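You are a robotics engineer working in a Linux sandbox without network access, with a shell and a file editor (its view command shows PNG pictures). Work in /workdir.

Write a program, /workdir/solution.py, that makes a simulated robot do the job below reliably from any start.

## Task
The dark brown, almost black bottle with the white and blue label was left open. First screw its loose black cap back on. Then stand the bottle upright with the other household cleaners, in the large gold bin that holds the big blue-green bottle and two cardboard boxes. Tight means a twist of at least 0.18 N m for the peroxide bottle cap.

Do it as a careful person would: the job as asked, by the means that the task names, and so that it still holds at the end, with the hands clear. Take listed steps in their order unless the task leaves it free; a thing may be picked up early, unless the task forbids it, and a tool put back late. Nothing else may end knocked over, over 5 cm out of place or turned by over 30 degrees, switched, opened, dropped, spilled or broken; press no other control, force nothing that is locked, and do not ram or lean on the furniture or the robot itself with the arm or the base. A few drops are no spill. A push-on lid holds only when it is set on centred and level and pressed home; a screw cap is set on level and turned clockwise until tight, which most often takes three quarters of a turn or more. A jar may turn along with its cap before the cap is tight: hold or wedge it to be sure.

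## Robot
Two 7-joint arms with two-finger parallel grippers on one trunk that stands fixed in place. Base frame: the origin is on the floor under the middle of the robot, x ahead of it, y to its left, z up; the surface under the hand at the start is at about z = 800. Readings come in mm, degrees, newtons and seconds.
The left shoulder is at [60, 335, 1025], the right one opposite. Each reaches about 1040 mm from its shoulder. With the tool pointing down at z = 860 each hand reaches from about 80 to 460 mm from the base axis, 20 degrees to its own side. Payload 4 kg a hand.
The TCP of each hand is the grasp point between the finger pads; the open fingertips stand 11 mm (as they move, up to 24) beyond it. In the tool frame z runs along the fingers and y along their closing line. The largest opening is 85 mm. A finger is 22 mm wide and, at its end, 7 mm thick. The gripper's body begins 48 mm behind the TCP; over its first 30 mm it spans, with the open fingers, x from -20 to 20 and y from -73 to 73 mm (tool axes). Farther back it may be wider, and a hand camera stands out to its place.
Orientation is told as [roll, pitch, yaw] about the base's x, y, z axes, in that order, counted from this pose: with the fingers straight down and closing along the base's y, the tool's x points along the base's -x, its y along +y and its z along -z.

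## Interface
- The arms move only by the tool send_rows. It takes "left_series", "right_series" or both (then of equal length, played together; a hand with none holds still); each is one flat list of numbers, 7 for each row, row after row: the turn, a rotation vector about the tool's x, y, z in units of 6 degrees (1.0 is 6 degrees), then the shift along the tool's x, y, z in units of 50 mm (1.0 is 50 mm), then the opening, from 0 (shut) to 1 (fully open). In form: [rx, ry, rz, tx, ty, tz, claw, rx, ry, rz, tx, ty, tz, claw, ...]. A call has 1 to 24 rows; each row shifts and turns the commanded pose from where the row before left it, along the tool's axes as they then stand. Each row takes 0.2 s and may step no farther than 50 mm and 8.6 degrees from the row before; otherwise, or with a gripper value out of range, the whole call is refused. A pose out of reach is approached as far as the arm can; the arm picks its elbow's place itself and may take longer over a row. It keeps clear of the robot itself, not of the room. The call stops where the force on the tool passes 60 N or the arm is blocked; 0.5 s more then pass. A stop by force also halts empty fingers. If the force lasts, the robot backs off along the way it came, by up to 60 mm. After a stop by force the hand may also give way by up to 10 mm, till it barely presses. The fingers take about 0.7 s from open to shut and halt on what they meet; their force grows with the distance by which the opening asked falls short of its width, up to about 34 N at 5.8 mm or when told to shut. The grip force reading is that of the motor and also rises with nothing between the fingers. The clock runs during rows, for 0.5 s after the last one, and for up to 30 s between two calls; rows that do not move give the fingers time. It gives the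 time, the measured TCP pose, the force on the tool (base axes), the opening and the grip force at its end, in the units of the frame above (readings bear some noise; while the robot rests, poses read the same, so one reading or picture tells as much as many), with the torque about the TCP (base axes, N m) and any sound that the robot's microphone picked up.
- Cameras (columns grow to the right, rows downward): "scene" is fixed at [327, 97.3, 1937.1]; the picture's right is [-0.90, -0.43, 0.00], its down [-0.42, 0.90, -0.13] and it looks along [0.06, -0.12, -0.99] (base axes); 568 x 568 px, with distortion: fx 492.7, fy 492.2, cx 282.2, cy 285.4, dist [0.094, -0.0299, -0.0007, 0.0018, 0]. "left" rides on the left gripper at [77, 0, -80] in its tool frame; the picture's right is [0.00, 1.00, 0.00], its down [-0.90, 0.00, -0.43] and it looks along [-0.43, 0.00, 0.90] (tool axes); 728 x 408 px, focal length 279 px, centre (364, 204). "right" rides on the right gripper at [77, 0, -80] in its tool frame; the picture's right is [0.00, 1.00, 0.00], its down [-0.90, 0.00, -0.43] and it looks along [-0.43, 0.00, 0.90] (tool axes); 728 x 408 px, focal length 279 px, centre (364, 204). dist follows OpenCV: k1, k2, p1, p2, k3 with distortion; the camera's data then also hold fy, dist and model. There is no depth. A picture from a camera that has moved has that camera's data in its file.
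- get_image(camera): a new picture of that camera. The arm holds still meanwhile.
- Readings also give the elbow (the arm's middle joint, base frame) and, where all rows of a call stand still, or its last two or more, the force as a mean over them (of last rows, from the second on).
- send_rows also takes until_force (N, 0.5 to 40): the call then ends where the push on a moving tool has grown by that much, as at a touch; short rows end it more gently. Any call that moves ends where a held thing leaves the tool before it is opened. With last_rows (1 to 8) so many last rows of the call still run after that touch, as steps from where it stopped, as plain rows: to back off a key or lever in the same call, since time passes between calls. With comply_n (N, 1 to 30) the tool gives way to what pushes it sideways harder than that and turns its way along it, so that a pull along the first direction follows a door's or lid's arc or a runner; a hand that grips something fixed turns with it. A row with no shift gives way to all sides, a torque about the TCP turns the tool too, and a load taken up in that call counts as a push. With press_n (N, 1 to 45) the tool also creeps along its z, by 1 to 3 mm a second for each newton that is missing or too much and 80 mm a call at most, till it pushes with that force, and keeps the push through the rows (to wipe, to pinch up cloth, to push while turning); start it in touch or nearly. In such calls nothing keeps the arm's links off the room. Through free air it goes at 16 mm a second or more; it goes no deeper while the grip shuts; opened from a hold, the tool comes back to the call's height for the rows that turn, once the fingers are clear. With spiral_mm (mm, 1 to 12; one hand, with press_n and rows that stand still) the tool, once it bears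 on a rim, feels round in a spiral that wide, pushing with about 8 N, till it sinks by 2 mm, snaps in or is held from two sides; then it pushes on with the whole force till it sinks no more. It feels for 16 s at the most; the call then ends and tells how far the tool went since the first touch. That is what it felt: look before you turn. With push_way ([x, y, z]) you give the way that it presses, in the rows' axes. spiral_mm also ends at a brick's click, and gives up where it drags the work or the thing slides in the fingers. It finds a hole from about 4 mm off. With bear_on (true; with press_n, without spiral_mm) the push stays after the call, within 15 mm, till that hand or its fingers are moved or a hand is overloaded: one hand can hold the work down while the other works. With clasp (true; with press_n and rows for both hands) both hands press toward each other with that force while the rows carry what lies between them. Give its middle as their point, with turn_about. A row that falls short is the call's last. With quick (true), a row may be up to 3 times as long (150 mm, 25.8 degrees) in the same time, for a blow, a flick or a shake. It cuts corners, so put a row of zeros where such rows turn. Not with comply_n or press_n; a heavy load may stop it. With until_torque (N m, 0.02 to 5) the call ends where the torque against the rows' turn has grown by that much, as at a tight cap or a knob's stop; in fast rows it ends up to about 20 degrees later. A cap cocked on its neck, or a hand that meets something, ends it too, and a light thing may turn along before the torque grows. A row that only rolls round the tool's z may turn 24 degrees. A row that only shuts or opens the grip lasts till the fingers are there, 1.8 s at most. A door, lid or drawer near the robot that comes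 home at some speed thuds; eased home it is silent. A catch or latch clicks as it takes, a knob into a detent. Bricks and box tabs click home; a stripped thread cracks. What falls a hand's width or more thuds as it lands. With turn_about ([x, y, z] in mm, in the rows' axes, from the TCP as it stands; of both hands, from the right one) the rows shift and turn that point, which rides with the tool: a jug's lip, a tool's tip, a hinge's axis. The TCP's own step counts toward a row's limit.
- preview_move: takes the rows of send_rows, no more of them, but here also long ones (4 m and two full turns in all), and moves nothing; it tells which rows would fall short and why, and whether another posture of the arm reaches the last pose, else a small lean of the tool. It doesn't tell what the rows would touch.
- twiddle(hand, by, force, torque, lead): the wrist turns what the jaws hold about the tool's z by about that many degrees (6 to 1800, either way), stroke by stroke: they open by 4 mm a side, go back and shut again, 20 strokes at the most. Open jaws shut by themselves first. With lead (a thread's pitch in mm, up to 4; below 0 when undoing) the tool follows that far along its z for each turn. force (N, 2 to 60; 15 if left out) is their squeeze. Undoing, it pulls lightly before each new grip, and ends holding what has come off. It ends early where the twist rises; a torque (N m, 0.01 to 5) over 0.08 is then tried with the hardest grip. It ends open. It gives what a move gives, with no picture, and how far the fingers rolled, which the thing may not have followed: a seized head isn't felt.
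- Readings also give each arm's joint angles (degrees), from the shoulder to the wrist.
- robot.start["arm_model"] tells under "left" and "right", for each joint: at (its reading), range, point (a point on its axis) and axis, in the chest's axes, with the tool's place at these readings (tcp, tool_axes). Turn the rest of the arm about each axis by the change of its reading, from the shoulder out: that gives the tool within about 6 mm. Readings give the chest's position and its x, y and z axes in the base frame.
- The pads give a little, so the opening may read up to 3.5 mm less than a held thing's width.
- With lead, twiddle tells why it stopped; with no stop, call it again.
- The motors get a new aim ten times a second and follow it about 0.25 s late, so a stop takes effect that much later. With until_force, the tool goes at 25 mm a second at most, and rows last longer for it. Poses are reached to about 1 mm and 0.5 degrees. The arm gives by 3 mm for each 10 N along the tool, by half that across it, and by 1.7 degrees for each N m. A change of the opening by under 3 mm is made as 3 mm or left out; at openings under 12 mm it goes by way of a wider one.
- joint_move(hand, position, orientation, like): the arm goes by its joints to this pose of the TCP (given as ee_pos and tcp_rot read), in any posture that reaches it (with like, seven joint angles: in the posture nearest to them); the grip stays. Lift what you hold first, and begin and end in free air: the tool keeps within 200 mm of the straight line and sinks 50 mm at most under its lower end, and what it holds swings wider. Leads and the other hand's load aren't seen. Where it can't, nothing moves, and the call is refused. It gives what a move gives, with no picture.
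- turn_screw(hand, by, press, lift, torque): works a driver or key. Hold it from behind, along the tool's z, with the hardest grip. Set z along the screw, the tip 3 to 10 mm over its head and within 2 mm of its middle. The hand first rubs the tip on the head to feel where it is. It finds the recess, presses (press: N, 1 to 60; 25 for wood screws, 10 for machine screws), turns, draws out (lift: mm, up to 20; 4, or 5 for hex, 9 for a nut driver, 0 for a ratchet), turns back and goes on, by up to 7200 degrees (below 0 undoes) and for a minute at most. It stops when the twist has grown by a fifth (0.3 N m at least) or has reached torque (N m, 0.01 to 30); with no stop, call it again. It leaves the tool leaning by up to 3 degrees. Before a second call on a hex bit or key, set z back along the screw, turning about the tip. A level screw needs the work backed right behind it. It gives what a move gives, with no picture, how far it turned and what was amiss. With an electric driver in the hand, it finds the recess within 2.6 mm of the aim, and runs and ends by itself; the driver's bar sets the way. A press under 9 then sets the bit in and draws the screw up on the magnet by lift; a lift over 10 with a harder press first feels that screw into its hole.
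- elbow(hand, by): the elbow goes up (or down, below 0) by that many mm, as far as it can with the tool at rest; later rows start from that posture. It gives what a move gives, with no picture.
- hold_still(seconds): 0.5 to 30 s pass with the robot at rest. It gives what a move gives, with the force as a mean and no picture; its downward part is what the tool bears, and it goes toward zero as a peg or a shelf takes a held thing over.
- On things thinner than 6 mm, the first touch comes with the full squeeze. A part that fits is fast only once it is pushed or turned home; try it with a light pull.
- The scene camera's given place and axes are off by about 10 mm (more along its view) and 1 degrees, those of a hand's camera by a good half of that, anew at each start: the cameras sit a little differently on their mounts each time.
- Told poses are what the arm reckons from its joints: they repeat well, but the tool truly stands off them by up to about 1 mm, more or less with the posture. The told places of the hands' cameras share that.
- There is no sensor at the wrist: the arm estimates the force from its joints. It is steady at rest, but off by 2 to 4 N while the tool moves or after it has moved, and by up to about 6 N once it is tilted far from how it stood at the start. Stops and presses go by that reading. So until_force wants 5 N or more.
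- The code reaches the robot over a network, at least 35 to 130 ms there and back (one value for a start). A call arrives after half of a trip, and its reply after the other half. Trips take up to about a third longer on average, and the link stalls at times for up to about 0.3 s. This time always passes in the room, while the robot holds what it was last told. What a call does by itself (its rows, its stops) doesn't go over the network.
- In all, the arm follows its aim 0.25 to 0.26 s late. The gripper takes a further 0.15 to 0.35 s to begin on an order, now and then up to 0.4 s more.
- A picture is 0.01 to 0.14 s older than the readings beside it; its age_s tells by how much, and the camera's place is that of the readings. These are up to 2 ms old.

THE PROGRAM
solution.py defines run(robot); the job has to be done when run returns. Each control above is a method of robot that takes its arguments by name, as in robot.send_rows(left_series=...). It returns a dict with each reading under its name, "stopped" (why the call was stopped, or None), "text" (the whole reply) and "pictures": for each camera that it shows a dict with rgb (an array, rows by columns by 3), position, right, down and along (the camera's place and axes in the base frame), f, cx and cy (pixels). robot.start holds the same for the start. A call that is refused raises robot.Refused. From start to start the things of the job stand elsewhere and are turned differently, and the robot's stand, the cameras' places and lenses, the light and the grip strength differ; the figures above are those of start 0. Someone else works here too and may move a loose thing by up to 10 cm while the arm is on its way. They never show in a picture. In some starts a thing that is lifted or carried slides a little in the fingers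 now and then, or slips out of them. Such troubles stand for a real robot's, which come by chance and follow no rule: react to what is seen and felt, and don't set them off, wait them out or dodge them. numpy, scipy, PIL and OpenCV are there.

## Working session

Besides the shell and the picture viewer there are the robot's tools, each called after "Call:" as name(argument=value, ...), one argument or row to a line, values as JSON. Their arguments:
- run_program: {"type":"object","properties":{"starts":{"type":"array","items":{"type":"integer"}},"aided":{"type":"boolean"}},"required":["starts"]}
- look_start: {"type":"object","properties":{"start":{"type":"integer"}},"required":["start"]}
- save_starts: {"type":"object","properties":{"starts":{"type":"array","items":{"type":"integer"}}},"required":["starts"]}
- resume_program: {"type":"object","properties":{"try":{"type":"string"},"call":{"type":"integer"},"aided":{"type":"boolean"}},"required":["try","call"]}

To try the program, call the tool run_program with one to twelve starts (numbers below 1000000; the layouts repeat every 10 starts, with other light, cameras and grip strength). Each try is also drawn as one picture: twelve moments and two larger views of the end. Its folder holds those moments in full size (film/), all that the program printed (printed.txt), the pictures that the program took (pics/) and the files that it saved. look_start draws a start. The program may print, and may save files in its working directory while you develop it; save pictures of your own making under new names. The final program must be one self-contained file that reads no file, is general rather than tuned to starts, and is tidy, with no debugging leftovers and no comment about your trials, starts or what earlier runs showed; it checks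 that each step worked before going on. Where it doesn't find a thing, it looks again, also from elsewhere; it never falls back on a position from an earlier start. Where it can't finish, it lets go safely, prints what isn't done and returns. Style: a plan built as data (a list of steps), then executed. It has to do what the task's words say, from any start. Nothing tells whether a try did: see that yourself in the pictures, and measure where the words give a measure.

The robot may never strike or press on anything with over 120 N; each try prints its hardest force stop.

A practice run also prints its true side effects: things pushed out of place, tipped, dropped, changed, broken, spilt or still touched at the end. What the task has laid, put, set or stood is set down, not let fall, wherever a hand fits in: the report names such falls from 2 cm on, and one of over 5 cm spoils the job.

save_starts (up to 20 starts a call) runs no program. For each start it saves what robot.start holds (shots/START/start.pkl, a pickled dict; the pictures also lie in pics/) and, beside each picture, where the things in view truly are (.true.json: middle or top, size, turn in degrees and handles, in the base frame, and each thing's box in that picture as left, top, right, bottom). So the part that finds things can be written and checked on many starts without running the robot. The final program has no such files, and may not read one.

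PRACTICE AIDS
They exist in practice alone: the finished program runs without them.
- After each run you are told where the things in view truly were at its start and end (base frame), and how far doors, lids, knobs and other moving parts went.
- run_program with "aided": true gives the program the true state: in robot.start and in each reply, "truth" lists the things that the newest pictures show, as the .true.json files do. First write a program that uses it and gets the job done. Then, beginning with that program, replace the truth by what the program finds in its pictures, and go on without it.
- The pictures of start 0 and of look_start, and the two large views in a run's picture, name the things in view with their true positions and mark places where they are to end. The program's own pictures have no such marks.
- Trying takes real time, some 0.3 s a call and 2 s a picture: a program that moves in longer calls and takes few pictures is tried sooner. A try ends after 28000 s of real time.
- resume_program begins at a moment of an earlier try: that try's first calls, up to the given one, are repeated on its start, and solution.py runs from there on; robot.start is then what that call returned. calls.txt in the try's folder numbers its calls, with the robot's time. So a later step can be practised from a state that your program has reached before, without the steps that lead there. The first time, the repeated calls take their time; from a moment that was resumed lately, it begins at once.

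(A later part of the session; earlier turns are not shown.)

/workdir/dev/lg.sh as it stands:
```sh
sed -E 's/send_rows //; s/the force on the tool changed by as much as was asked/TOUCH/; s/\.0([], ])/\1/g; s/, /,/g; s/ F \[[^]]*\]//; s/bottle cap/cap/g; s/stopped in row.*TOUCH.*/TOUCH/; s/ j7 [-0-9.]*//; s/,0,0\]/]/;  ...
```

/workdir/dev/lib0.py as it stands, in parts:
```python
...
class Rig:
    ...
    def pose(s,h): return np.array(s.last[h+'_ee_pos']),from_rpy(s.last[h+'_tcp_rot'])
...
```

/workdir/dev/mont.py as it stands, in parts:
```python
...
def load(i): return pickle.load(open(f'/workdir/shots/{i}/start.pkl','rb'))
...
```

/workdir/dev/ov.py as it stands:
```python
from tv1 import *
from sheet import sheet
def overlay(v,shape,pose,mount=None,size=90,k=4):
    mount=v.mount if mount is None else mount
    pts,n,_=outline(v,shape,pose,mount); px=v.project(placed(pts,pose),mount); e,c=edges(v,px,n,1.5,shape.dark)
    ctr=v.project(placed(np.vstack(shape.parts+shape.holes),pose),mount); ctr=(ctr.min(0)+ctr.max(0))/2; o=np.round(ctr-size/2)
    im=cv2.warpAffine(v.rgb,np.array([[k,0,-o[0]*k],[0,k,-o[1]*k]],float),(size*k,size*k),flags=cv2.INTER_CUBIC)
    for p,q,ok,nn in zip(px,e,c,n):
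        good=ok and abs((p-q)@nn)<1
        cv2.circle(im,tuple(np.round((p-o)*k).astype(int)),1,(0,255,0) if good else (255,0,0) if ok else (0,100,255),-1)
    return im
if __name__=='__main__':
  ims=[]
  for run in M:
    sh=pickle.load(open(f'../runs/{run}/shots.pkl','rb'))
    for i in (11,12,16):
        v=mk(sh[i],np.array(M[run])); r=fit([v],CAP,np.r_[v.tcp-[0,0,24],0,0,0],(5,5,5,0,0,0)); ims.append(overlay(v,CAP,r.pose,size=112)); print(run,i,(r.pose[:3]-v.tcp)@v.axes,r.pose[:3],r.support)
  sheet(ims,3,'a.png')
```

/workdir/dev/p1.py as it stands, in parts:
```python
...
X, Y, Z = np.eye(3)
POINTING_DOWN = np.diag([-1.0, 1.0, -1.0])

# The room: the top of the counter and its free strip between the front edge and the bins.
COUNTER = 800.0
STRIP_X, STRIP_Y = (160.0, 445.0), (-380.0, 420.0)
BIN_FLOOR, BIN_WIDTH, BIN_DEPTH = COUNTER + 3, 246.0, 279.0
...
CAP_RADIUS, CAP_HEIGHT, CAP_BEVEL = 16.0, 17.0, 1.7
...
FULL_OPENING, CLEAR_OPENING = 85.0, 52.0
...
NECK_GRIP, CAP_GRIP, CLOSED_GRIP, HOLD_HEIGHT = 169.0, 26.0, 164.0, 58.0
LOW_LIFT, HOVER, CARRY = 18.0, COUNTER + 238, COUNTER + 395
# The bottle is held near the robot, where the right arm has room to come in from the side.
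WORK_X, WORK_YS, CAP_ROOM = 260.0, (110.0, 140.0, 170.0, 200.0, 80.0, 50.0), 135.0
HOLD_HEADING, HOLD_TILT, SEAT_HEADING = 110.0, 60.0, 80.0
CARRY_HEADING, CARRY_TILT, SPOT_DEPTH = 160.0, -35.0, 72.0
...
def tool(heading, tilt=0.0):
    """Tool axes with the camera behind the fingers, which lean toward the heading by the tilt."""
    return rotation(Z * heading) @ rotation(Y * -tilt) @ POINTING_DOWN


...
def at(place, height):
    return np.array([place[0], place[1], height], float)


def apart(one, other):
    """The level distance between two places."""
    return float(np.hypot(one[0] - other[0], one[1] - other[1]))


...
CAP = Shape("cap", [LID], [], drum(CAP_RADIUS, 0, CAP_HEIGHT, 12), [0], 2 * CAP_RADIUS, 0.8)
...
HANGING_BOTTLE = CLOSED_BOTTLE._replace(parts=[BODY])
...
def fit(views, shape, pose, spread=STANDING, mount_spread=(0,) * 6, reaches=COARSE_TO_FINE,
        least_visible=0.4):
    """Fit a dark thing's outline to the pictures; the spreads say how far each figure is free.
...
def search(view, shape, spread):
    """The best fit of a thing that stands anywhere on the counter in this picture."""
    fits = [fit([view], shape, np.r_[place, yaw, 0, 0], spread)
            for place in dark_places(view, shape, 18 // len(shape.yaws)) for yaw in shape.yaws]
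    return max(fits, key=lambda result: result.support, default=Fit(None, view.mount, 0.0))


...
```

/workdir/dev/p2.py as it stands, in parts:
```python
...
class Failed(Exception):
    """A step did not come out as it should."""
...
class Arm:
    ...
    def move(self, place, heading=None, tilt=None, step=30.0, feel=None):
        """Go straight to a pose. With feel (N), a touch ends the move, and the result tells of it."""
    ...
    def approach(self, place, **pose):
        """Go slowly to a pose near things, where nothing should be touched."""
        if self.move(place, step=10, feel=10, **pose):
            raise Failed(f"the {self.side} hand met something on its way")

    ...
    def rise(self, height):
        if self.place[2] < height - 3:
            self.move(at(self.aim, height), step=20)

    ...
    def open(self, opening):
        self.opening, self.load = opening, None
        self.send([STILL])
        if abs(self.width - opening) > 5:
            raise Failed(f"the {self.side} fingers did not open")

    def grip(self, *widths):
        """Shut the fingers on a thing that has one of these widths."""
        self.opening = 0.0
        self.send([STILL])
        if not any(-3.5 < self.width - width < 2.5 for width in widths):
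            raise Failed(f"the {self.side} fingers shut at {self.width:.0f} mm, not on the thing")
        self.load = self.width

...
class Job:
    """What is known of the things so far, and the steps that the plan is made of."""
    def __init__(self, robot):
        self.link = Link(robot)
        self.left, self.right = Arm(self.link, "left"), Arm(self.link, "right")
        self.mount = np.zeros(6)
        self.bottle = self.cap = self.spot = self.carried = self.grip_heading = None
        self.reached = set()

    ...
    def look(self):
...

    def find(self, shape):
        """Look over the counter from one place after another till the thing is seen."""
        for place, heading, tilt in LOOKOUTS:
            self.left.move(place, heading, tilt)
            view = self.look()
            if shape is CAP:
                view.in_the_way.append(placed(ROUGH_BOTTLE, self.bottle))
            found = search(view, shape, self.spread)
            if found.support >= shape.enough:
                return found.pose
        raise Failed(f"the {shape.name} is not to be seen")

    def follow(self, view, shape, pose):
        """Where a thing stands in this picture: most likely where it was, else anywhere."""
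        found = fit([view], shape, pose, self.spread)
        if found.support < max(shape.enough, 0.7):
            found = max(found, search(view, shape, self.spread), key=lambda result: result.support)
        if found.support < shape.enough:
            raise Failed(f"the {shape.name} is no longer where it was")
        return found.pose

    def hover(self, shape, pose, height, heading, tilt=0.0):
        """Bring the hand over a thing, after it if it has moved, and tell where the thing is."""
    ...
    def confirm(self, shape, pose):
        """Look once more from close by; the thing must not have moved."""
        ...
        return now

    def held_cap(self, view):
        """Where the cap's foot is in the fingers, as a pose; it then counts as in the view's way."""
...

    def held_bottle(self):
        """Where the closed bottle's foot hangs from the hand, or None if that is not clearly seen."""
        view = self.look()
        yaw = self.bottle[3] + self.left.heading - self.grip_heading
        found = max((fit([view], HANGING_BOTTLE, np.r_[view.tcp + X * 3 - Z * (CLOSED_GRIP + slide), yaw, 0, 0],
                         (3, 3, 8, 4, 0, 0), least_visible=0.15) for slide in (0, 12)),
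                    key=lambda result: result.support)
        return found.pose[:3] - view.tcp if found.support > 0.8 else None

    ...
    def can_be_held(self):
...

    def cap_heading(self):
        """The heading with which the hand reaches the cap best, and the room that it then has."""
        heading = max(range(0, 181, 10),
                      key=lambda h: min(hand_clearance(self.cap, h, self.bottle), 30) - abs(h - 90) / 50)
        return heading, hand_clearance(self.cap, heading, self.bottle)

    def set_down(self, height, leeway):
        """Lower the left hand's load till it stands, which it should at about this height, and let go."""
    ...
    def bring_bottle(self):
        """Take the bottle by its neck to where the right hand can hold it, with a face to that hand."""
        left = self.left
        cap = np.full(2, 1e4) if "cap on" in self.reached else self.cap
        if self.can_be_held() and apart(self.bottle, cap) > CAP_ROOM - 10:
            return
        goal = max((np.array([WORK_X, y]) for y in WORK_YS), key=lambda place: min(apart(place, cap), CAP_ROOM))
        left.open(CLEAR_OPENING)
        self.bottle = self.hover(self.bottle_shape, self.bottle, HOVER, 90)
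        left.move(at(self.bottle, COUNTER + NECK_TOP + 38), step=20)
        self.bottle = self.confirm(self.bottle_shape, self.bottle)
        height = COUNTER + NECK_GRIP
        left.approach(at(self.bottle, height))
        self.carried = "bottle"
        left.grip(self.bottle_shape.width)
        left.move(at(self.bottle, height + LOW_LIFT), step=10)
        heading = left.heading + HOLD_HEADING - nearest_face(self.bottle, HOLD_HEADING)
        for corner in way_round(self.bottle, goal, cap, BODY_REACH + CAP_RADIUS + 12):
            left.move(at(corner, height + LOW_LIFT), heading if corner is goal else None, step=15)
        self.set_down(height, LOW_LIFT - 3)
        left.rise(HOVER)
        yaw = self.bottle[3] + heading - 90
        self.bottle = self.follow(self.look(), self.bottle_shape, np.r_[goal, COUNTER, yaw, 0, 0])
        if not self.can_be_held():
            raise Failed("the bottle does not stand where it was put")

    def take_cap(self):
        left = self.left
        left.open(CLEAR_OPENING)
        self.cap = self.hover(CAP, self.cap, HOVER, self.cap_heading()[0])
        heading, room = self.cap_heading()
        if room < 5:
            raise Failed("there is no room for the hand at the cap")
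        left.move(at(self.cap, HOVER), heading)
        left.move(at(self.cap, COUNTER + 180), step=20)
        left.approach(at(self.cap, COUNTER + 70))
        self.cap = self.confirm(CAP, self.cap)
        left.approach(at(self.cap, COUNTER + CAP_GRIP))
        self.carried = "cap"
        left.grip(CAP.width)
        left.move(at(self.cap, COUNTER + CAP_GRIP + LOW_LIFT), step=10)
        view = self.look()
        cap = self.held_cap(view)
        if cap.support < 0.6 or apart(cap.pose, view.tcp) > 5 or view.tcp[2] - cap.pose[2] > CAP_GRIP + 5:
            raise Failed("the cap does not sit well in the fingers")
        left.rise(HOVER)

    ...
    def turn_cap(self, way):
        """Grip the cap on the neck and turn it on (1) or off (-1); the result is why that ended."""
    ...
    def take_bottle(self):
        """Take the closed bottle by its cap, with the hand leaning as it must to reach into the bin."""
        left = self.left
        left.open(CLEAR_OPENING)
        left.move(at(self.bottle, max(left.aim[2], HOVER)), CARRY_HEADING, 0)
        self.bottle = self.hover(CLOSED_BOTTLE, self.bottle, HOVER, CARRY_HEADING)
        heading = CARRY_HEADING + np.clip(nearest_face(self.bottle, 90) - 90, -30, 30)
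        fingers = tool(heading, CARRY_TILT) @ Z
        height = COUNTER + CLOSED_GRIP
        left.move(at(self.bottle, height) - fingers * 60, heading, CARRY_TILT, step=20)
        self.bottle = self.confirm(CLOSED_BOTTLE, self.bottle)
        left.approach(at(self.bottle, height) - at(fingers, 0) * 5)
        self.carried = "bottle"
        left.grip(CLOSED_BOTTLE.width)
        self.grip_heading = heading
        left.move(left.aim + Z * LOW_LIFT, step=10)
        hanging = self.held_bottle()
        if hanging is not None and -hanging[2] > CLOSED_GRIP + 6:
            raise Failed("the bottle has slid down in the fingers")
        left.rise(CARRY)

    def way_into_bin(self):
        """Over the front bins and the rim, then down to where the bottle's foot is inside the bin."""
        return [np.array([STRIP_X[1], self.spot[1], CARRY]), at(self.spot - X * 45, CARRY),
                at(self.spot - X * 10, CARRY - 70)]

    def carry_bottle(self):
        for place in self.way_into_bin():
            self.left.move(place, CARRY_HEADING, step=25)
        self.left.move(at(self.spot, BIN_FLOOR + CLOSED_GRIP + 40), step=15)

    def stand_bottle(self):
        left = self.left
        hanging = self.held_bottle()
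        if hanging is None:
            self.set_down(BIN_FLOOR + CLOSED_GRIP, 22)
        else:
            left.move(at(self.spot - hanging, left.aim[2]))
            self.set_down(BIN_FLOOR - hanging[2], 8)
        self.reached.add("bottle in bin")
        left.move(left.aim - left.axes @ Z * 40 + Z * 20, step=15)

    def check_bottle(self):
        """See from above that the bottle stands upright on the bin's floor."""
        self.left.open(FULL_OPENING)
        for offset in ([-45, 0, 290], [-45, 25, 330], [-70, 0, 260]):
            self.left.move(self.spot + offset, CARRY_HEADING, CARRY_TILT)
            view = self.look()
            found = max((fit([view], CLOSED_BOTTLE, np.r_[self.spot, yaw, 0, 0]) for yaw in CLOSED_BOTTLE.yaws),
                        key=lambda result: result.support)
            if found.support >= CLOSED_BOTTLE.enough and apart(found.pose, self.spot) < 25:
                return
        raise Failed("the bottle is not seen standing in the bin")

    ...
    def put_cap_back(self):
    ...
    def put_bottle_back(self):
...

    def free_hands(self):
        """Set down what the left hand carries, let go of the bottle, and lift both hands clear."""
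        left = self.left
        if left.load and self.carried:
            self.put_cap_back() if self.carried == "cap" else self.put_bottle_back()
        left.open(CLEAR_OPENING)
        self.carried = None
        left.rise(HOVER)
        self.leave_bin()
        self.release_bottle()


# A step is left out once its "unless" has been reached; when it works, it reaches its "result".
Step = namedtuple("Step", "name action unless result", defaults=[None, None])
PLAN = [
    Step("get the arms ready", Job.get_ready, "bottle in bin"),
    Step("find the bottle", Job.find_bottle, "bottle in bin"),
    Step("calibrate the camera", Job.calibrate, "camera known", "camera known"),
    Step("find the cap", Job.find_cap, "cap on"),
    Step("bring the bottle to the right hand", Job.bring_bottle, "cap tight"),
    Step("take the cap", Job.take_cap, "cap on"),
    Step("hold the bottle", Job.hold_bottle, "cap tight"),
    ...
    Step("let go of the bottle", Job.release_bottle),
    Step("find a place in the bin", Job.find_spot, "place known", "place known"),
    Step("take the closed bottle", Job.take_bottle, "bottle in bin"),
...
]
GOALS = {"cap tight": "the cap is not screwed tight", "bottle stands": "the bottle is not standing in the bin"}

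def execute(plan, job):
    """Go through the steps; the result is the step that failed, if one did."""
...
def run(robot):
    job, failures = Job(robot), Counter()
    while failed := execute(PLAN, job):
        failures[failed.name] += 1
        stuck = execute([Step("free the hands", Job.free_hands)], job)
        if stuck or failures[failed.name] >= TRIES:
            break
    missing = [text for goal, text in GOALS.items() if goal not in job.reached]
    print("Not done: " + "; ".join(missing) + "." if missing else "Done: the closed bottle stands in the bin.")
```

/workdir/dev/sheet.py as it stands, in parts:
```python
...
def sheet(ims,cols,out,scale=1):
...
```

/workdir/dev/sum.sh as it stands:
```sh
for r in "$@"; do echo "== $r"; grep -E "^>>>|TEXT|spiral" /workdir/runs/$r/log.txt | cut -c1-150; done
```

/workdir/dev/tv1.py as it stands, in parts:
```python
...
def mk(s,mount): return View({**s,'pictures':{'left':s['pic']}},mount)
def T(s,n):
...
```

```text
truly, parts that move: small sanitizer bottle pump slides from 0 (shut) to 13 (open) mm: -0 at the start, -0 to -0 on the way, -0 at the end; pine hand soap bottle pump slides from 0 (shut) to 13 (open) mm: -0 at the start, -0 to -0 on the way, -0 at the end; large sanitizer bottle pump slides from 0 (shut) to 13 (open) mm: -0 at the start, -0 to -0 on the way, -0 at the end; sanitizer spray bottle trigger turns from 0 (shut) to 20 (open) degrees: -0 at the start, -0 to -0 on the way, -0 at the end; pumpkin hand wash bottle pump slides from 0 (shut) to 13 (open) mm: -0 at the start, -0 to -0 on the way, -0 at the end; dashboard spray button slides from 0 (shut) to 5 (open) mm: -0 at the start, -0 to -0 on the way, -0 at the end; degreaser spray bottle trigger turns from 0 (shut) to 20 (open) degrees: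 -0 at the start, -0 to -0 on the way, -0 at the end; foaming soap bottle pump slides from 0 (shut) to 13 (open) mm: -0 at the start, -0 to -0 on the way, -0 at the end
Could not bring the bottle to the right hand: the thing slipped out of the left fingers.
Could not take the cap: the cap is no longer where it was.
Done: the closed bottle stands in the bin.

start 19: the program ran to its end; ended at 231 s after 127 calls; force stops 0; side effects: none; picture: runs/012_start19/film.png
truly, at the start (base frame, mm): peroxide bottle middle [255.0, 73.0, 880.0], turned 41.0 degrees; household cleaner bin top [855.0, 58.0, 803.0], turned -90.0 degrees; small sanitizer bottle pump middle [485.0, 164.0, 959.0], slid to -0.0 (shut 0.0, open 13.0); pine hand soap bottle pump middle [494.0, 248.0, 973.0], slid to -0.0 (shut 0.0, open 13.0); pumpkin hand wash bottle pump middle [566.0, 243.0, 977.0], slid to -0.0 (shut 0.0, open 13.0); cleaning rag middle [470.0, -174.0, 836.0], its own corners [[500.0, -101.0, 806.0], [496.0, -104.0, 805.0], [492.0, -104.0, 804.0], [482.0, -101.0, 804.0]], 11% lying open; cleaning rag middle [483.0, -176.0, 836.0], its own corners [[514.0, -109.0, 805.0], [511.0, -111.0, 804.0], [507.0, -111.0, 804.0], [501.0, -108.0, 807.0]], 13% lying open; sanitizer spray bottle trigger middle [508.0, 208.0, 916.0], turned to -0.0 degrees (shut 0.0, open 20.0); large sanitizer bottle pump middle [642.0, 165.0, 1054.0], slid to -0.0 (shut 0.0, open 13.0); cleaning rag middle [495.0, -171.0, 835.0], its own corners [[529.0, -106.0, 805.0], [526.0, -109.0, 804.0], [522.0, -109.0, 804.0], [516.0, -105.0, 806.0]], 15% lying open; cleaning rag middle [509.0, -174.0, 834.0], its own corners [[544.0, -101.0, 805.0], [541.0, -104.0, 804.0], [538.0, -104.0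, 804.0], [531.0, -101.0, 807.0]], 16% lying open; cleaning rag middle [523.0, -176.0, 834.0], its own corners [[559.0, -114.0, 805.0], [556.0, -116.0, 804.0], [552.0, -117.0, 804.0], [546.0, -113.0, 806.0]], 17% lying open; cleaning rag middle [537.0, -171.0, 834.0], its own corners [[575.0, -100.0, 805.0], [571.0, -103.0, 804.0], [567.0, -102.0, 804.0], [560.0, -99.0, 806.0]], 17% lying open; cleaning rag middle [551.0, -174.0, 833.0], its own corners [[590.0, -102.0, 805.0], [587.0, -104.0, 804.0], [583.0, -104.0, 804.0], [576.0, -101.0, 807.0]], 18% lying open; rag basket middle [571.0, -176.0, 859.0], turned -90.0 degrees; cleaning rag middle [565.0, -177.0, 833.0], its own corners [[605.0, -117.0, 805.0], [602.0, -119.0, 804.0], [598.0, -119.0, 804.0], [591.0, -116.0, 806.0]], 20% lying open
truly, at the end (base frame, mm): peroxide bottle middle [791.0, 22.0, 883.0], turned 0.0 degrees; household cleaner bin top [855.0, 58.0, 803.0], turned -90.0 degrees; small sanitizer bottle pump middle [485.0, 164.0, 959.0], slid to -0.0 (shut 0.0, open 13.0); large sanitizer bottle pump middle [642.0, 165.0, 1054.0], slid to -0.0 (shut 0.0, open 13.0); pine hand soap bottle pump middle [494.0, 248.0, 973.0], slid to -0.0 (shut 0.0, open 13.0); cleaning rag middle [484.0, -429.0, 805.0], its own corners [[420.0, -362.0, 801.0], [419.0, -365.0, 803.0], [416.0, -367.0, 805.0], [425.0, -361.0, 808.0]], 27% lying open; pumpkin hand wash bottle pump middle [566.0, 243.0, 977.0], slid to -0.0 (shut 0.0, open 13.0); sanitizer spray bottle trigger middle [508.0, 208.0, 916.0], turned to -0.0 degrees (shut 0.0, open 20.0); dish wand handle middle [572.0, 53.0, 870.0], turned 0.0 degrees; toothbrush middle [557.0, 74.0, 866.0], turned 0.0 degrees; toothbrush middle [563.0, 88.0, 867.0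], turned 0.0 degrees; scrub sponge middle [485.0, -590.0, 811.0]; small sanitizer bottle middle [489.0, 158.0, 869.0], turned -90.0 degrees; red checked tin middle [607.0, 159.0, 895.0], turned -91.0 degrees; scrubbing glove middle [548.0, -18.0, 845.0]; wrapped white sponge pack middle [655.0, -17.0, 890.0]
truly, parts that move: small sanitizer bottle pump slides from 0 (shut) to 13 (open) mm: -0 at the start, -0 to -0 on the way, -0 at the end; pine hand soap bottle pump slides from 0 (shut) to 13 (open) mm: -0 at the start, -0 to -0 on the way, -0 at the end; pumpkin hand wash bottle pump slides from 0 (shut) to 13 (open) mm: -0 at the start, -0 to -0 on the way, -0 at the end; sanitizer spray bottle trigger turns from 0 (shut) to 20 (open) degrees: -0 at the start, -0 to -0 on the way, -0 at the end; large sanitizer bottle pump slides from 0 (shut) to 13 (open) mm: -0 at the start, -0 to -0 on the way, -0 at the end; foaming soap bottle pump slides from 0 (shut) to 13 (open) mm: -0 at the start, -0 to -0 on the way, -0 at the end; dashboard spray button slides from 0 (shut) to 5 (open) mm: -0 at the start, -0 to -0 on the way, -0 at the end; degreaser spray bottle trigger turns from 0 (shut) to 20 (open) degrees: -0 at the start, -0 to -0 on the way, -0 at the end
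Done: the closed bottle stands in the bin.
```

```bash
cd /workdir; sh dev/sum.sh $(ls runs | grep ^012) | grep -v "^==" | sort | uniq -c | cut -c1-170; sh dev/lg.sh 012_start18 | grep -E "SHOT|>>>|fit|search|left the" | sed -n '12,48p' | cut -c1-170
```

```text
      2      TEXT fingers rolled: 345.0
      8      TEXT fingers rolled: 354.0
      2      TEXT fingers rolled: 355.0
      1      TEXT the left tool went since the first touch: [-0.3, 1.2, -9.1]
      1 115 seat_cap send_rows left {'press_n': 10, 'spiral_mm': 4} [261.0, 110.8, 972.3] [0.1, 0.2, 80.1] w 31.6 F [-0.6, 1.5, 1.6] j7 52.0 stopped in row 3 
      1 >>> Could not bring the bottle to the right hand: the thing slipped out of the left fingers.
      1 >>> Could not take the cap: the cap is no longer where it was.
     12 >>> Done: the closed bottle stands in the bin.
     fit bottle [256.7,-88.3,800,232.4] 0.44 [0.11,-0.37,9.07,-0.31,-0.05,-0.28]
20 find_cap SHOT 5 [('bottle',[257,-88,880],-47,0),('cap',[330,-120,808],-90,0)]
     search cap [329.7,-121,800,-1.7] 1 
24 bring_bottle SHOT 6 [('bottle',[257,-88,880],-47,0),('cap',[330,-120,808],-90,0)]
     fit bottle [256.9,-88.4,800,132.8] 0.73 
27 bring_bottle SHOT 7 [('bottle',[257,-88,880],-47,0),('cap',[330,-120,808],-90,0)]
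     fit bottle [257.1,-88.6,800,132.9] 0.8 
31 bring_bottle left  [258.5,-18.2,987.3] [-0.1,0.2,81.6] w 0 stopped in row 6 (left hand): the held thing left the tool; the commanded pose is now the measured one
>>> Could not bring the bottle to the right hand: the thing slipped out of the left fingers.
40 find_bottle SHOT 8 [('bottle',[258,-58,880],-47,0),('cap',[330,-120,808],-90,0)]
     search bottle [258.2,-57.7,800,132.3] 0.86 
43 find_cap SHOT 9 [('bottle',[258,-58,880],-47,0),('cap',[330,-120,808],-90,0)]
     search cap [330.2,-121.1,800,-0.3] 1 
47 bring_bottle SHOT 10 [('bottle',[258,-58,880],-47,0),('cap',[330,-120,808],-90,0)]
     fit bottle [258.2,-58.2,800,131.3] 0.74 
50 bring_bottle SHOT 11 [('bottle',[258,-58,880],-47,0),('cap',[330,-120,808],-90,0)]
     fit bottle [257.9,-58.1,800,131.5] 0.8 
59 bring_bottle SHOT 12 [('bottle',[261,110,880],-69,0),('cap',[330,-120,808],-90,0)]
     fit bottle [260.8,109.5,800,110.8] 0.69 
     search bottle [260.8,109.5,800,110.7] 0.69 
63 take_cap SHOT 13 [('bottle',[261,110,880],-69,0),('cap',[330,-120,808],-90,0)]
     fit cap [330.1,-120.5,800,5.6] 1 
68 take_cap SHOT 14 [('bottle',[261,110,880],-69,0),('cap',[330,-120,808],-90,0)]
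     fit cap [329.9,-119.9,800,11.5] 0.79 
     search cap [329.9,-119.9,800,7.6] 0.8 
>>> Could not take the cap: the cap is no longer where it was.
77 find_bottle SHOT 15 [('bottle',[261,110,880],-69,0),('cap',[330,-120,808],-90,0)]
     search bottle [261,109,800,111] 0.75 
80 find_cap SHOT 16 [('bottle',[261,110,880],-69,0),('cap',[330,-120,808],-90,0)]
     search cap [329.9,-121,800,-1.1] 1 
84 take_cap SHOT 17 [('bottle',[261,110,880],-69,0),('cap',[330,-120,808],-90,0)]
     fit cap [330.4,-120.6,800,2.7] 1 
89 take_cap SHOT 18 [('bottle',[261,110,880],-69,0),('cap',[330,-120,808],-90,0)]
     fit cap [330,-119.9,800,9.9] 0.83 
94 take_cap SHOT 19 [('bottle',[261,110,880],-69,0),('cap',[331,-121,826],-90,1)]
     fit cap [330.9,-120.9,817.9,0] 0.99 
98 hold_bottle SHOT 20 [('bottle',[261,110,880],-69,0),('cap',[260,108,1024],-100,0)]
```

```bash
cd /workdir/dev; cat > moved.py <<'E'
import pickle,sys,glob,numpy as np
for r in sys.argv[1:]:
    try: sh=pickle.load(open(f'../runs/{r}/shots.pkl','rb'))
    except Exception: continue
    first={}; out=[]
    for i,s in enumerate(sh):
        cur={}
        for x in s['truth'] or []:
            if 'centre' in x: cur.setdefault(x['name'],[]).append(np.array(x['centre']))
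        for n,v in cur.items():
            if 'perox' in n:
                if n in first and s.get('tag') in('find_bottle','calibrate','find_cap','take_cap','take_bottle','hold_bottle') and s['left_gripper_width']>45 and first[n][1]>45:
                    if np.linalg.norm(v[0]-first[n][0])>6: out.append((i,s['tag'],n,first[n][0].tolist(),v[0].tolist()))
                first[n]=(v[0],s['left_gripper_width'])
            elif len(v)==1 and n not in('cleaning rag','scrub sponge','toothbrush'):
                if n in first and np.linalg.norm(v[0]-first[n])>6: out.append((i,n,first[n].tolist(),v[0].tolist()))
                first[n]=v[0]
    print(r,out[:3])
E
python3 moved.py $(ls ../runs | grep -E "^01[012]") | cut -c1-330; grep -l spiral ../runs/012*/log.txt; python3 sheet.py ../runs/012_start18 a.png 14,18 2
```

```text
010_start0 []
010_start1 []
011_start0 []
011_start3 []
011_start4 []
011_start5 []
011_start6 []
011_start7 []
012_start10 []
012_start11 []
012_start12 []
012_start13 []
012_start14 []
012_start15 []
012_start16 []
012_start17 []
012_start18 [(8, 'find_bottle', 'peroxide bottle', [257.0, -88.0, 880.0], [258.0, -58.0, 880.0])]
012_start19 []
012_start3 []
012_start9 []
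../runs/012_start18/log.txt
```

View /workdir/dev/a.png

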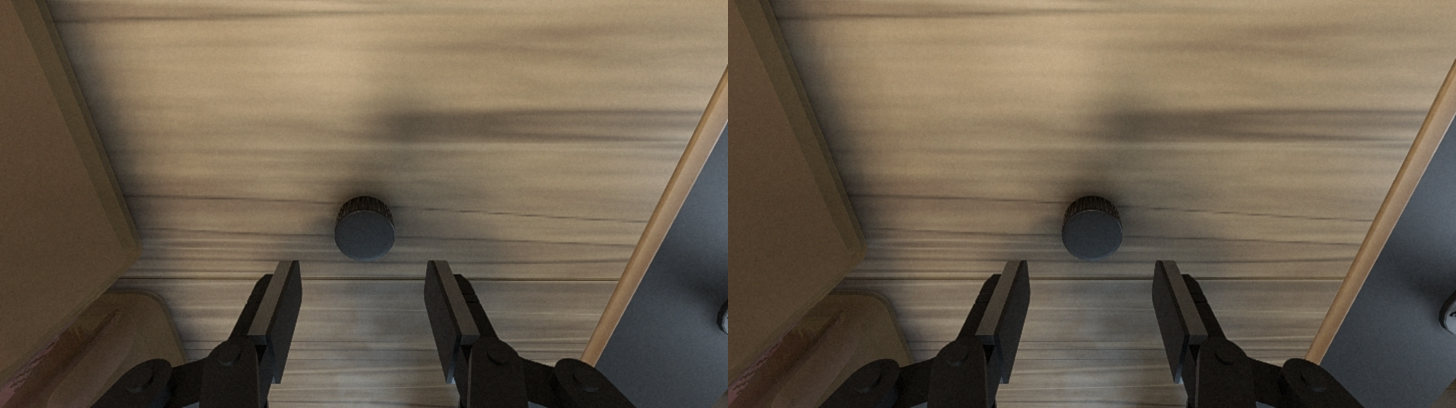

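```bash
cd /workdir/dev; cat > stats.py <<'E'
import re,sys,collections,numpy as np
S=collections.defaultdict(list)
for r in sys.argv[1:]:
    tag=None;k=0;prev=None;last=None
    cur=[]
    def flush():
        if cur:
            by=collections.defaultdict(list)
            for n,s in cur: by[n].append(s)
            for n,v in by.items(): S[(tag,k,n)].append((max(v),r))
    for ln in open(f'../runs/{r}/log.txt'):
        m=re.match(r'\d+ (\w+) SHOT',ln)
        if m:
            flush();cur=[]
            k=k+1 if m[1]==tag else 0; tag=m[1]
        m=re.match(r'\s+(fit|search) (\w+) \[.*?\] ([\d.]+) ?(\[)?',ln)
        if m: cur.append((m[2]+('*' if m[4] else ''),float(m[3])))
    flush()
for key,v in S.items():
    v.sort(); print(key,len(v),'min',[(a,b[9:]) for a,b in v[:3]],'med',v[len(v)//2][0])
E
python3 stats.py $(ls ../runs | grep -E "^01[12]"); for r in $(ls ../runs | grep ^012); do grep -m1 SHOT ../runs/$r/log.txt | cut -c22-75; done; sh lg.sh 012_start18 | grep -A22 -m1 "seat_cap" | cut -c1-170
```

```text
('find_bottle', 0, 'bottle') 26 min [(0.74, '3'), (0.75, '18'), (0.77, '13')] med 0.86
('calibrate', 0, 'bottle') 17 min [(0.83, '6'), (0.83, '16'), (0.85, '0')] med 0.88
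('calibrate', 1, 'bottle') 17 min [(0.7, '13'), (0.71, '12'), (0.72, '16')] med 0.76
('calibrate', 2, 'bottle') 17 min [(0.64, '11'), (0.71, '16'), (0.74, '18')] med 0.78
('calibrate', 3, 'bottle') 17 min [(0.6, '9'), (0.73, '17'), (0.75, '7')] med 0.91
('calibrate', 3, 'bottle*') 17 min [(0.69, '13'), (0.7, '11'), (0.7, '12')] med 0.74
('find_cap', 0, 'cap') 20 min [(1.0, '0'), (1.0, '4'), (1.0, '4')] med 1.0
('bring_bottle', 0, 'bottle') 19 min [(0.73, '18'), (0.74, '7'), (0.74, '18')] med 0.87
('bring_bottle', 1, 'bottle') 19 min [(0.73, '17'), (0.8, '7'), (0.8, '18')] med 0.88
('bring_bottle', 2, 'bottle') 17 min [(0.69, '18'), (0.71, '7'), (0.72, '17')] med 0.79
('take_cap', 0, 'cap') 18 min [(1.0, '0'), (1.0, '4'), (1.0, '5')] med 1.0
('take_cap', 1, 'cap') 18 min [(0.8, '18'), (0.8, '3'), (0.81, '9')] med 0.87
('take_cap', 2, 'cap') 17 min [(0.84, '14'), (0.9, '13'), (0.91, '15')] med 0.96
('hold_bottle', 0, 'cap') 17 min [(0.94, '12'), (0.95, '15'), (0.97, '14')] med 1.0
('hold_bottle', 0, 'bottle') 17 min [(0.75, '0'), (0.75, '11'), (0.78, '10')] med 0.8
('hold_bottle', 1, 'cap') 17 min [(0.96, '12'), (0.97, '11'), (0.97, '14')] med 1.0
('hold_bottle', 1, 'bottle') 17 min [(0.75, '0'), (0.77, '7'), (0.77, '11')] med 0.8
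('hold_bottle', 2, 'cap') 17 min [(0.93, '14'), (0.96, '12'), (0.98, '7')] med 1.0
('hold_bottle', 2, 'bottle') 17 min [(0.75, '0'), (0.77, '19'), (0.78, '10')] med 0.8
('seat_cap', 0, 'cap') 17 min [(0.57, '16'), (0.57, '18'), (0.66, '17')] med 0.93
('seat_cap', 1, 'cap') 17 min [(0.96, '5'), (0.96, '12'), (0.96, '15')] med 1.0
('seat_cap', 1, 'bottle') 17 min [(0.47, '11'), (0.52, '12'), (0.54, '5')] med 0.59
('screw_cap', 1, 'cap') 17 min [(0.72, '13'), (0.77, '17'), (0.78, '4')] med 0.86
('take_bottle', 0, 'bottle') 23 min [(0.78, '19'), (0.79, '9'), (0.84, '11')] med 0.93
('take_bottle', 1, 'bottle') 23 min [(0.98, '12'), (0.99, '0'), (0.99, '7')] med 1.0
('take_bottle', 2, 'bottle') 23 min [(0.77, '17'), (0.79, '18'), (0.99, '4')] med 1.0
('take_bottle', 3, 'bottle') 9 min [(0.66, '5'), (0.66, '5'), (0.66, '5')] med 0.71
('stand_bottle', 0, 'bottle') 16 min [(0.65, '17'), (0.68, '13'), (0.71, '6')] med 1.0
('check_bottle', 0, 'bottle') 16 min [(0.82, '7'), (1.0, '0'), (1.0, '5')] med 1.0
[('bottle', [300.0, 55.0, 880.0], -92.0, 0), ('bottle 
[('bottle', [321.0, 86.0, 880.0], 118.0, 0), ('bottle 
[('bottle', [389.0, 53.0, 880.0], 130.0, 0), ('bottle 
[('bottle', [252.0, 87.0, 880.0], -132.0, 0), ('bottle
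[('bottle', [298.0, 19.0, 880.0], -128.0, 0), ('bottle
[('bottle', [387.0, 89.0, 880.0], 163.0, 0), ('bottle 
[('bottle', [286.0, 51.0, 880.0], -144.0, 0), ('bottle
[('bottle', [361.0, 129.0, 880.0], -47.0, 0), ('bottle
[('bottle', [257.0, -88.0, 880.0], -47.0, 0), ('bottle
[('bottle', [255.0, 73.0, 880.0], 41.0, 0), ('bottle c
[('bottle', [252.0, 87.0, 880.0], -132.0, 0), ('bottle
[('bottle', [255.0, 73.0, 880.0], 41.0, 0), ('bottle c
107 seat_cap left  [261.2,108.8,1037] [0.1,-0.2,159.8] w 31.6 
109 seat_cap SHOT 23 [('bottle',[260,110,880],-69,0),('cap',[262,109,1024],-20,0)]
     fit cap [266.4,106.4,1020.1,0] 0.57 
110 seat_cap left  [260.7,108.3,1036.9] [-0.2,-0.2,80.1] w 31.6 
112 seat_cap SHOT 24 [('bottle',[260,110,880],-69,0),('cap',[261,108,1024],-100,0)]
     fit cap [260.6,107.5,1016,0] 1 
     fit bottle [260.4,109.6,800,110.4] 0.64 
113 seat_cap left  [260.8,110.2,988.6] [-0.1,0.2,79.8] w 31.6 
114 seat_cap left f6 [261.1,109.8,981.5] [-0.1,0.2,79.8] w 31.6 TOUCH
115 seat_cap left {'press_n': 10,'spiral_mm': 4} [261,110.8,972.3] [0.1,0.2,80.1] w 31.6 stopped in row 3 (left hand): it sank and bears again,or is held from two sides; 
     TEXT the left tool went since the first touch: [-0.3,1.2,-9.1]
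116 seat_cap left  [261,110.7,972.3] [0.1,0.2,80.1] w 52.8 
117 screw_cap left  [261,110.7,972.3] [0.1,0.2,80.1] w 52.8 
118 screw_cap left  [261.2,109.6,972.3] [0.1,0.2,80.1] w 52.8 
119 screw_cap left f10 [260.1,109.6,972.2] [0.1,0.2,80.1] w 52.8 
120 screw_cap left  [260.4,109.6,972.4] [0.1,0.2,80.1] w 31.6 
121 screw_cap twiddle left {'by': 900,'force': 20,'lead': 4,'torque': 0.4} [261.3,110.6,968.8] [0.5,-0.1,128.8] w 47.6 the twist at the wrist rose to the torque asked for
     TEXT fingers rolled: 345.0
     Mz [0.02,-0.33,0.03] [0.13,-0.01,0.34]
122 screw_cap left  [261.3,110.6,968.8] [0.5,-0.1,128.8] w 51.6 
123 screw_cap left  [261.4,110.6,1012.9] [-0.3,0,128.7] w 51.6 
124 screw_cap left  [260.8,109.9,1012.9] [0,0.3,79.7] w 51.6 
126 screw_cap SHOT 25 [('bottle',[260,110,880],-70,0),('cap',[261,110,955],-101,0)]
```

```bash
cd /workdir/dev; for r in 012_start17 012_start13 012_start18; do sh lg.sh $r | grep -A2 -E "(take_bottle|stand_bottle) SHOT" | grep -E "SHOT|fit" | tail -6 | cut -c1-130; done; cat > t.py <<'E'
from ov import *
ims=[]
for run,tag,k in (('012_start17','take_bottle',-1),('012_start17','stand_bottle',0),('012_start13','stand_bottle',0),('012_start3','take_cap',1)):
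    sh=pickle.load(open(f'../runs/{run}/shots.pkl','rb')); s=[s for s in sh if s['tag']==tag][k]; v=mk(s,s['mount'])
    if tag=='take_cap':
        t=T(s,'peroxide bottle cap'); r=fit([v],CAP,np.r_[t['centre'][:2],800,0,0,0]); ims.append(overlay(v,CAP,r.pose,size=90,k=4))
    else:
        t=T(s,'peroxide bottle'); r=fit([v],HANGING_BOTTLE,np.r_[np.array(t['centre'])-[0,0,80],t['yaw'],0,0],(3,3,8,4,0,0),least_visible=0.15); ims.append(overlay(v,HANGING_BOTTLE,r.pose,size=180,k=2))
    print(r.pose,r.support)
sheet(ims,4,'a.png')
E
python3 t.py
```

```text
113 take_bottle SHOT 23 [('bottle',[259,112,899],-70,0),('cap',[259,112,974],-100,0)]
     fit bottle [259.6,111.5,819.3,109.9] 0.77 
     fit bottle [259.6,111.5,819.2,110] 0.76 
120 stand_bottle SHOT 24 [('bottle',[794,72,922],-89,0),('cap',[794,72,997],-120,0)]
     fit bottle [795.3,71.6,845.1,90.3] 0.65 
     fit bottle [795.4,71.3,843.2,90.2] 0.64 
109 take_bottle SHOT 23 [('bottle',[261,111,899],-160,0),('cap',[261,111,974],-100,0)]
     fit bottle [260.8,110.9,819.8,20.3] 1 
     fit bottle [260.8,110.9,819.8,20.3] 1 
116 stand_bottle SHOT 24 [('bottle',[790,72,923],-180,0),('cap',[790,72,998],-120,0)]
     fit bottle [790.8,71.1,836,-0.2] 0.68 
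     fit bottle [790.8,71,835.9,-0.2] 0.68 
154 take_bottle SHOT 31 [('bottle',[261,110,899],-70,0),('cap',[261,110,974],-101,0)]
     fit bottle [260.8,110.1,819.3,110] 0.79 
     fit bottle [260.8,110.1,819.2,110] 0.79 
161 stand_bottle SHOT 32 [('bottle',[794,20,924],-90,0),('cap',[794,20,999],-121,0)]
     fit bottle [794.5,19.9,844.3,89.5] 0.76 
     fit bottle [794.5,19.9,844.2,89.6] 0.74 
[259.61 111.53 819.38 -70.16   0.     0.  ] 0.7560975609756098
[795.22  71.94 847.1  -89.65   0.     0.  ] 0.6625
[ 790.75   71.07  836.15 -180.27    0.      0.  ] 0.6923076923076923
[330.63 -69.58 800.    -5.57   0.     0.  ] 0.8099173553719008
```

View /workdir/dev/a.png

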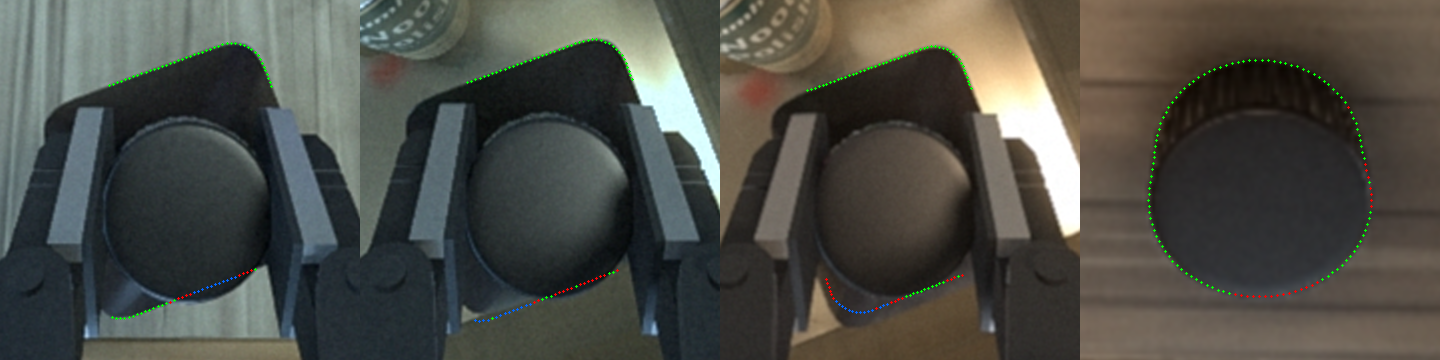

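```bash
cd /workdir/dev; cp p1.py p1_v1.py; cp p2.py p2_v1.py; python3 - <<'E'
p=open('p1.py').read()
def rep(a,b):
    global p
    assert p.count(a)==1,(p.count(a),a)
    p=p.replace(a,b)
rep("(110.0, 140.0, 170.0, 200.0, 80.0, 50.0), 135.0","(110.0, 140.0, 170.0, 200.0, 80.0, 50.0), 125.0")
open('p1.py','w').write(p)
p=open('p2.py').read()
rep('''        found = fit([view], shape, pose, self.spread)
        if found.support < max(shape.enough, 0.7):
            found = max(found, search(view, shape, self.spread), key=lambda result: result.support)
        if found.support < shape.enough:
            raise Failed(f"the {shape.name} is no longer where it was")
        return found.pose
''','''        found = fit([view], shape, pose, self.spread)
        if found.support < 0.65:
            found = max(found, search(view, shape, self.spread), key=lambda result: result.support)
            if found.support < shape.enough:
                raise Failed(f"the {shape.name} is no longer where it was")
        return found.pose
''')
a=p.index("    def held_bottle(self):"); b=p.index("    # Steps")
p=p[:a]+'''    def bottle_has_slid(self, yaw):
        """Whether the closed bottle is seen to hang lower in the fingers than it was gripped."""
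        view = self.look()
        found = max((fit([view], HANGING_BOTTLE, np.r_[view.tcp + X * 3 - Z * (CLOSED_GRIP + slide), yaw, 0, 0],
                         (3, 3, 8, 4, 0, 0), least_visible=0.15) for slide in (0, 12)),
                    key=lambda result: result.support)
        return found.support > 0.7 and view.tcp[2] - found.pose[2] > CLOSED_GRIP + 6

'''+p[b:]
rep("self.bottle = self.cap = self.spot = self.carried = self.grip_heading = None","self.bottle = self.cap = self.spot = self.carried = None")
rep('''    def cap_heading(self):''','''    def well_placed(self):
        """Whether the bottle stands where the hands have room for the next step."""
        if "cap tight" in self.reached:
            return self.bottle[0] > WORK_X - 15
        return self.can_be_held() and ("cap on" in self.reached or abs(self.bottle[1] - self.cap[1]) > CAP_ROOM - 10)

    def cap_heading(self):''')
rep('''        cap = np.full(2, 1e4) if "cap on" in self.reached else self.cap
        if self.can_be_held() and apart(self.bottle, cap) > CAP_ROOM - 10:
            return
        goal = max((np.array([WORK_X, y]) for y in WORK_YS), key=lambda place: min(apart(place, cap), CAP_ROOM))
''','''        if self.well_placed():
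            return
        cap = FAR_AWAY if "cap on" in self.reached else self.cap
        goal = np.array([WORK_X, max(WORK_YS, key=lambda y: min(abs(y - cap[1]), CAP_ROOM))])
''')
a=p.index("    def take_cap(self):"); b=p.index("        view = self.look()\n        cap = self.held_cap(view)")
p=p[:a]+'''    def lift_cap(self, heading, tilt):
        """Grip the cap that lies below the hand, and lift it just off the counter."""
        left = self.left
        short = at(tool(heading, tilt) @ Z, 0) * (CAP_GRIP - CAP_HEIGHT / 2)
        left.move(at(self.cap, HOVER) - short, heading, tilt)
        left.move(at(left.aim, COUNTER + 180), step=20)
        left.approach(at(left.aim, COUNTER + 70))
        self.cap = self.confirm(CAP, self.cap)
        left.approach(at(self.cap, COUNTER + CAP_GRIP + tilt / 12) - short)
        self.carried = "cap"
        left.grip(CAP.width)
        left.move(left.aim + Z * LOW_LIFT, step=10)

    def bring_cap(self):
        """Bring a cap that lies close to the bins forward, with the hand leaning away from them."""
        left = self.left
        if self.cap[0] < STRIP_X[1] - 62:
            return
        left.open(CLEAR_OPENING)
        self.cap = self.hover(CAP, self.cap, HOVER, 0)
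        self.lift_cap(0, 20)
        left.move(left.aim - X * 60, step=15)
        self.set_down(COUNTER + CAP_GRIP, 12)
        left.rise(HOVER)
        self.cap = self.follow(self.look(), CAP, self.cap - np.r_[X * 60, 0, 0, 0])

    def take_cap(self):
        left = self.left
        left.open(CLEAR_OPENING)
        self.cap = self.hover(CAP, self.cap, HOVER, self.cap_heading()[0])
        heading, room = self.cap_heading()
        if room < 5:
            raise Failed("there is no room for the hand at the cap")
        self.lift_cap(heading, 0)
'''+p[b:]
rep('''        heading = CARRY_HEADING + np.clip(''','''        if not self.well_placed():
            raise Failed("the bottle stands too near the robot")
        heading = CARRY_HEADING + np.clip(''')
rep('''        self.grip_heading = heading
''','')
rep('''        hanging = self.held_bottle()
        if hanging is not None and -hanging[2] > CLOSED_GRIP + 6:
''','''        if self.bottle_has_slid(self.bottle[3]):
''')
rep('''    def bottle_has_slid(self, yaw):
        """Whether the closed bottle is seen to hang lower in the fingers than it was gripped."""
        view = self.look()
''','''    def bottle_has_slid(self):
        """Whether the closed bottle is seen to hang lower in the fingers than it was gripped."""
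        view, yaw = self.look(), self.bottle[3]
''')
rep("self.bottle_has_slid(self.bottle[3])","self.bottle_has_slid()")
a=p.index("    def way_into_bin(self):"); b=p.index("    def check_bottle(self):")
p=p[:a]+'''    def carry_bottle(self):
        """Over the front bins and the rim, then down inside the bin."""
        left, above = self.left, self.spot - X * 3
        for place in ([STRIP_X[1], above[1], CARRY], at(above - X * 42, CARRY)):
            left.move(place, CARRY_HEADING, step=25)
        left.move(at(above - X * 10, CARRY - 70), step=15)
        left.approach(at(above, BIN_FLOOR + CLOSED_GRIP + 30))

    def stand_bottle(self):
        left = self.left
        self.set_down(BIN_FLOOR + CLOSED_GRIP, 22)
        self.reached.add("bottle in bin")
        left.move(left.aim - left.axes @ Z * 40 + Z * 20, step=15)

'''+p[b:]
rep("apart(found.pose, self.spot) < 25:","apart(found.pose, self.spot) < 30:")
a=p.index("    def free_hands(self):"); b=p.index("# A step is left out")
p=p[:a]+'''    def unload(self):
        """Set down what the left hand still carries."""
        left = self.left
        if self.carried == "cap" and left.load:
            self.put_cap_back()
        elif self.carried == "bottle" and left.load:
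            self.put_bottle_back()
        elif self.carried == "bottle" and self.spot is not None and apart(left.place, self.spot) < 60:
            self.reached.add("bottle in bin")
        self.carried = None

    def lift_hand(self):
        self.left.open(CLEAR_OPENING)
        self.left.rise(HOVER)


'''+p[b:]
rep('''    Step("bring the bottle to the right hand", Job.bring_bottle, "cap tight"),
''','''    Step("bring the bottle within reach", Job.bring_bottle, "bottle in bin"),
    Step("bring the cap away from the bins", Job.bring_cap, "cap on"),
''')
rep('''Job.find_spot, "place known", "place known")''','''Job.find_spot, "bottle in bin")''')
rep('''GOALS = {''','''RECOVERY = [
    Step("set down what is carried", Job.unload),
    Step("lift the left hand", Job.lift_hand),
    Step("take the hand away", Job.leave_bin),
    Step("let go of the bottle", Job.release_bottle),
]
GOALS = {''')
rep('''        stuck = execute([Step("free the hands", Job.free_hands)], job)
''','''        stuck = all(execute(RECOVERY, job) for _ in range(3))
''')
open('p2.py','w').write(p)
p=open('p1.py').read()
rep("POINTING_DOWN = np.diag([-1.0, 1.0, -1.0])\n","POINTING_DOWN = np.diag([-1.0, 1.0, -1.0])\nFAR_AWAY = np.full(2, 1e4)\n")
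open('p1.py','w').write(p)
E
cat > scen.py <<'E'


# ---- test scenarios, keyed by the bottle's layout
_plain=run
def _move_bottle(job,xy,closed=False):
    left=job.left; shape=job.bottle_shape
    left.open(CLEAR_OPENING); job.bottle=job.hover(shape,job.bottle,HOVER,90)
    left.approach(at(job.bottle,COUNTER+NECK_GRIP)); job.carried='bottle'; left.grip(shape.width)
    left.move(left.aim+Z*8,step=10); left.move(at(xy,left.aim[2]),step=15); job.set_down(COUNTER+NECK_GRIP,6); left.rise(HOVER)
def _move_cap(job,xy,heading=0,tilt=20):
    left=job.left; left.open(CLEAR_OPENING); job.cap=job.hover(CAP,job.cap,HOVER,heading); job.lift_cap(heading,tilt)
    left.move(left.aim+at(xy,0)-at(job.cap,0),step=15); job.set_down(COUNTER+CAP_GRIP,12); left.rise(HOVER)
def _once(name,fn,after=True):
    i=[s.name for s in PLAN].index(name); done=[]
    def act(job):
        if not done: done.append(1); print('SCENARIO',name); fn(job)
    PLAN.insert(i+after,Step('scenario '+name,act))
def _restart(job): raise Failed('scenario restart')
def run(robot):
    lay={(422,183):0,(413,202):1,(426,174):2,(391,242):3,(410,209):4,(405,218):5,(397,232):6,(400,227):7,(456,64):8,(341,159):9}
    p=robot.start['left_ee_pos']; k=lay[min(lay,key=lambda q:apart(q,p))]
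    SCEN[k]()
    _plain(robot)
def s0():   # cap moved up against the bins
    _once('bring the bottle within reach',lambda j:_move_cap(j,(420,-110)))
def s1():   # bottle near the front edge, far right, before the calibration
    def f(j): _move_bottle(j,(200,-150)); j.reached.clear(); j.mount=np.zeros(6); _restart(j)
    _once('find the cap',lambda j:(_move_cap(j,(340,-30),90,0) if 0 else 0,_move_bottle(j,(230,40)),setattr(j,'bottle',np.r_[230,40,800,j.bottle[3],0,0]),f(j)))
def s6():   # cap moved next to the station
    _once('bring the bottle within reach',lambda j:_move_cap(j,(335,60),90,0) if 0 else _move_cap(j,(345,70),90,0),after=False) if 0 else None
    _once('find the cap',lambda j:(_move_bottle(j,(230,-110)),setattr(j,'bottle',np.r_[230,-110,800,j.bottle[3],0,0]),_move_cap(j,(335,75),0,0),_restart(j)))
def s7():   # closed bottle moved toward the robot while the hand is at the bin
    _once('let go of the bottle',lambda j:_move_bottle(j,(195,50)))
def s9():   # the cap is taken off again once
    def f(j):
        j.turn_cap(-1); j.left.grip(CAP.width); j.reached-={'cap on','cap tight'}; j.carried='cap'; _restart(j)
    _once('screw the cap tight',f)
def s5():   # beliefs off by 9 cm, and a failure inside the bin
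    def sh(n,d):
        def f(j): getattr(j,n)[:2]+=d
        return f
    _once('find the bottle',sh('bottle',(-70,60))); _once('find the cap',sh('bottle',(-60,-70))); _once('bring the cap away from the bins',sh('cap',(-70,-60)))
    _once('find a place in the bin',sh('bottle',(70,-60))); _once('carry it to the bin',_restart)
SCEN={0:s0,1:s1,6:s6,7:s7,9:s9,5:s5}
E
cat > mk.sh <<'E'
cd /workdir/dev; cat p1.py p2.py > sol.py
case "$1" in clean) cp sol.py ../solution.py;; scen) cat sol.py scen.py dbg.py > ../solution.py;; *) cat sol.py dbg.py > ../solution.py;; esac
python3 -c "import sol"
E
sh mk.sh scen; python3 -m pyflakes sol.py 2>&1 | head
```

```text
python3.13: No module named pyflakes
```

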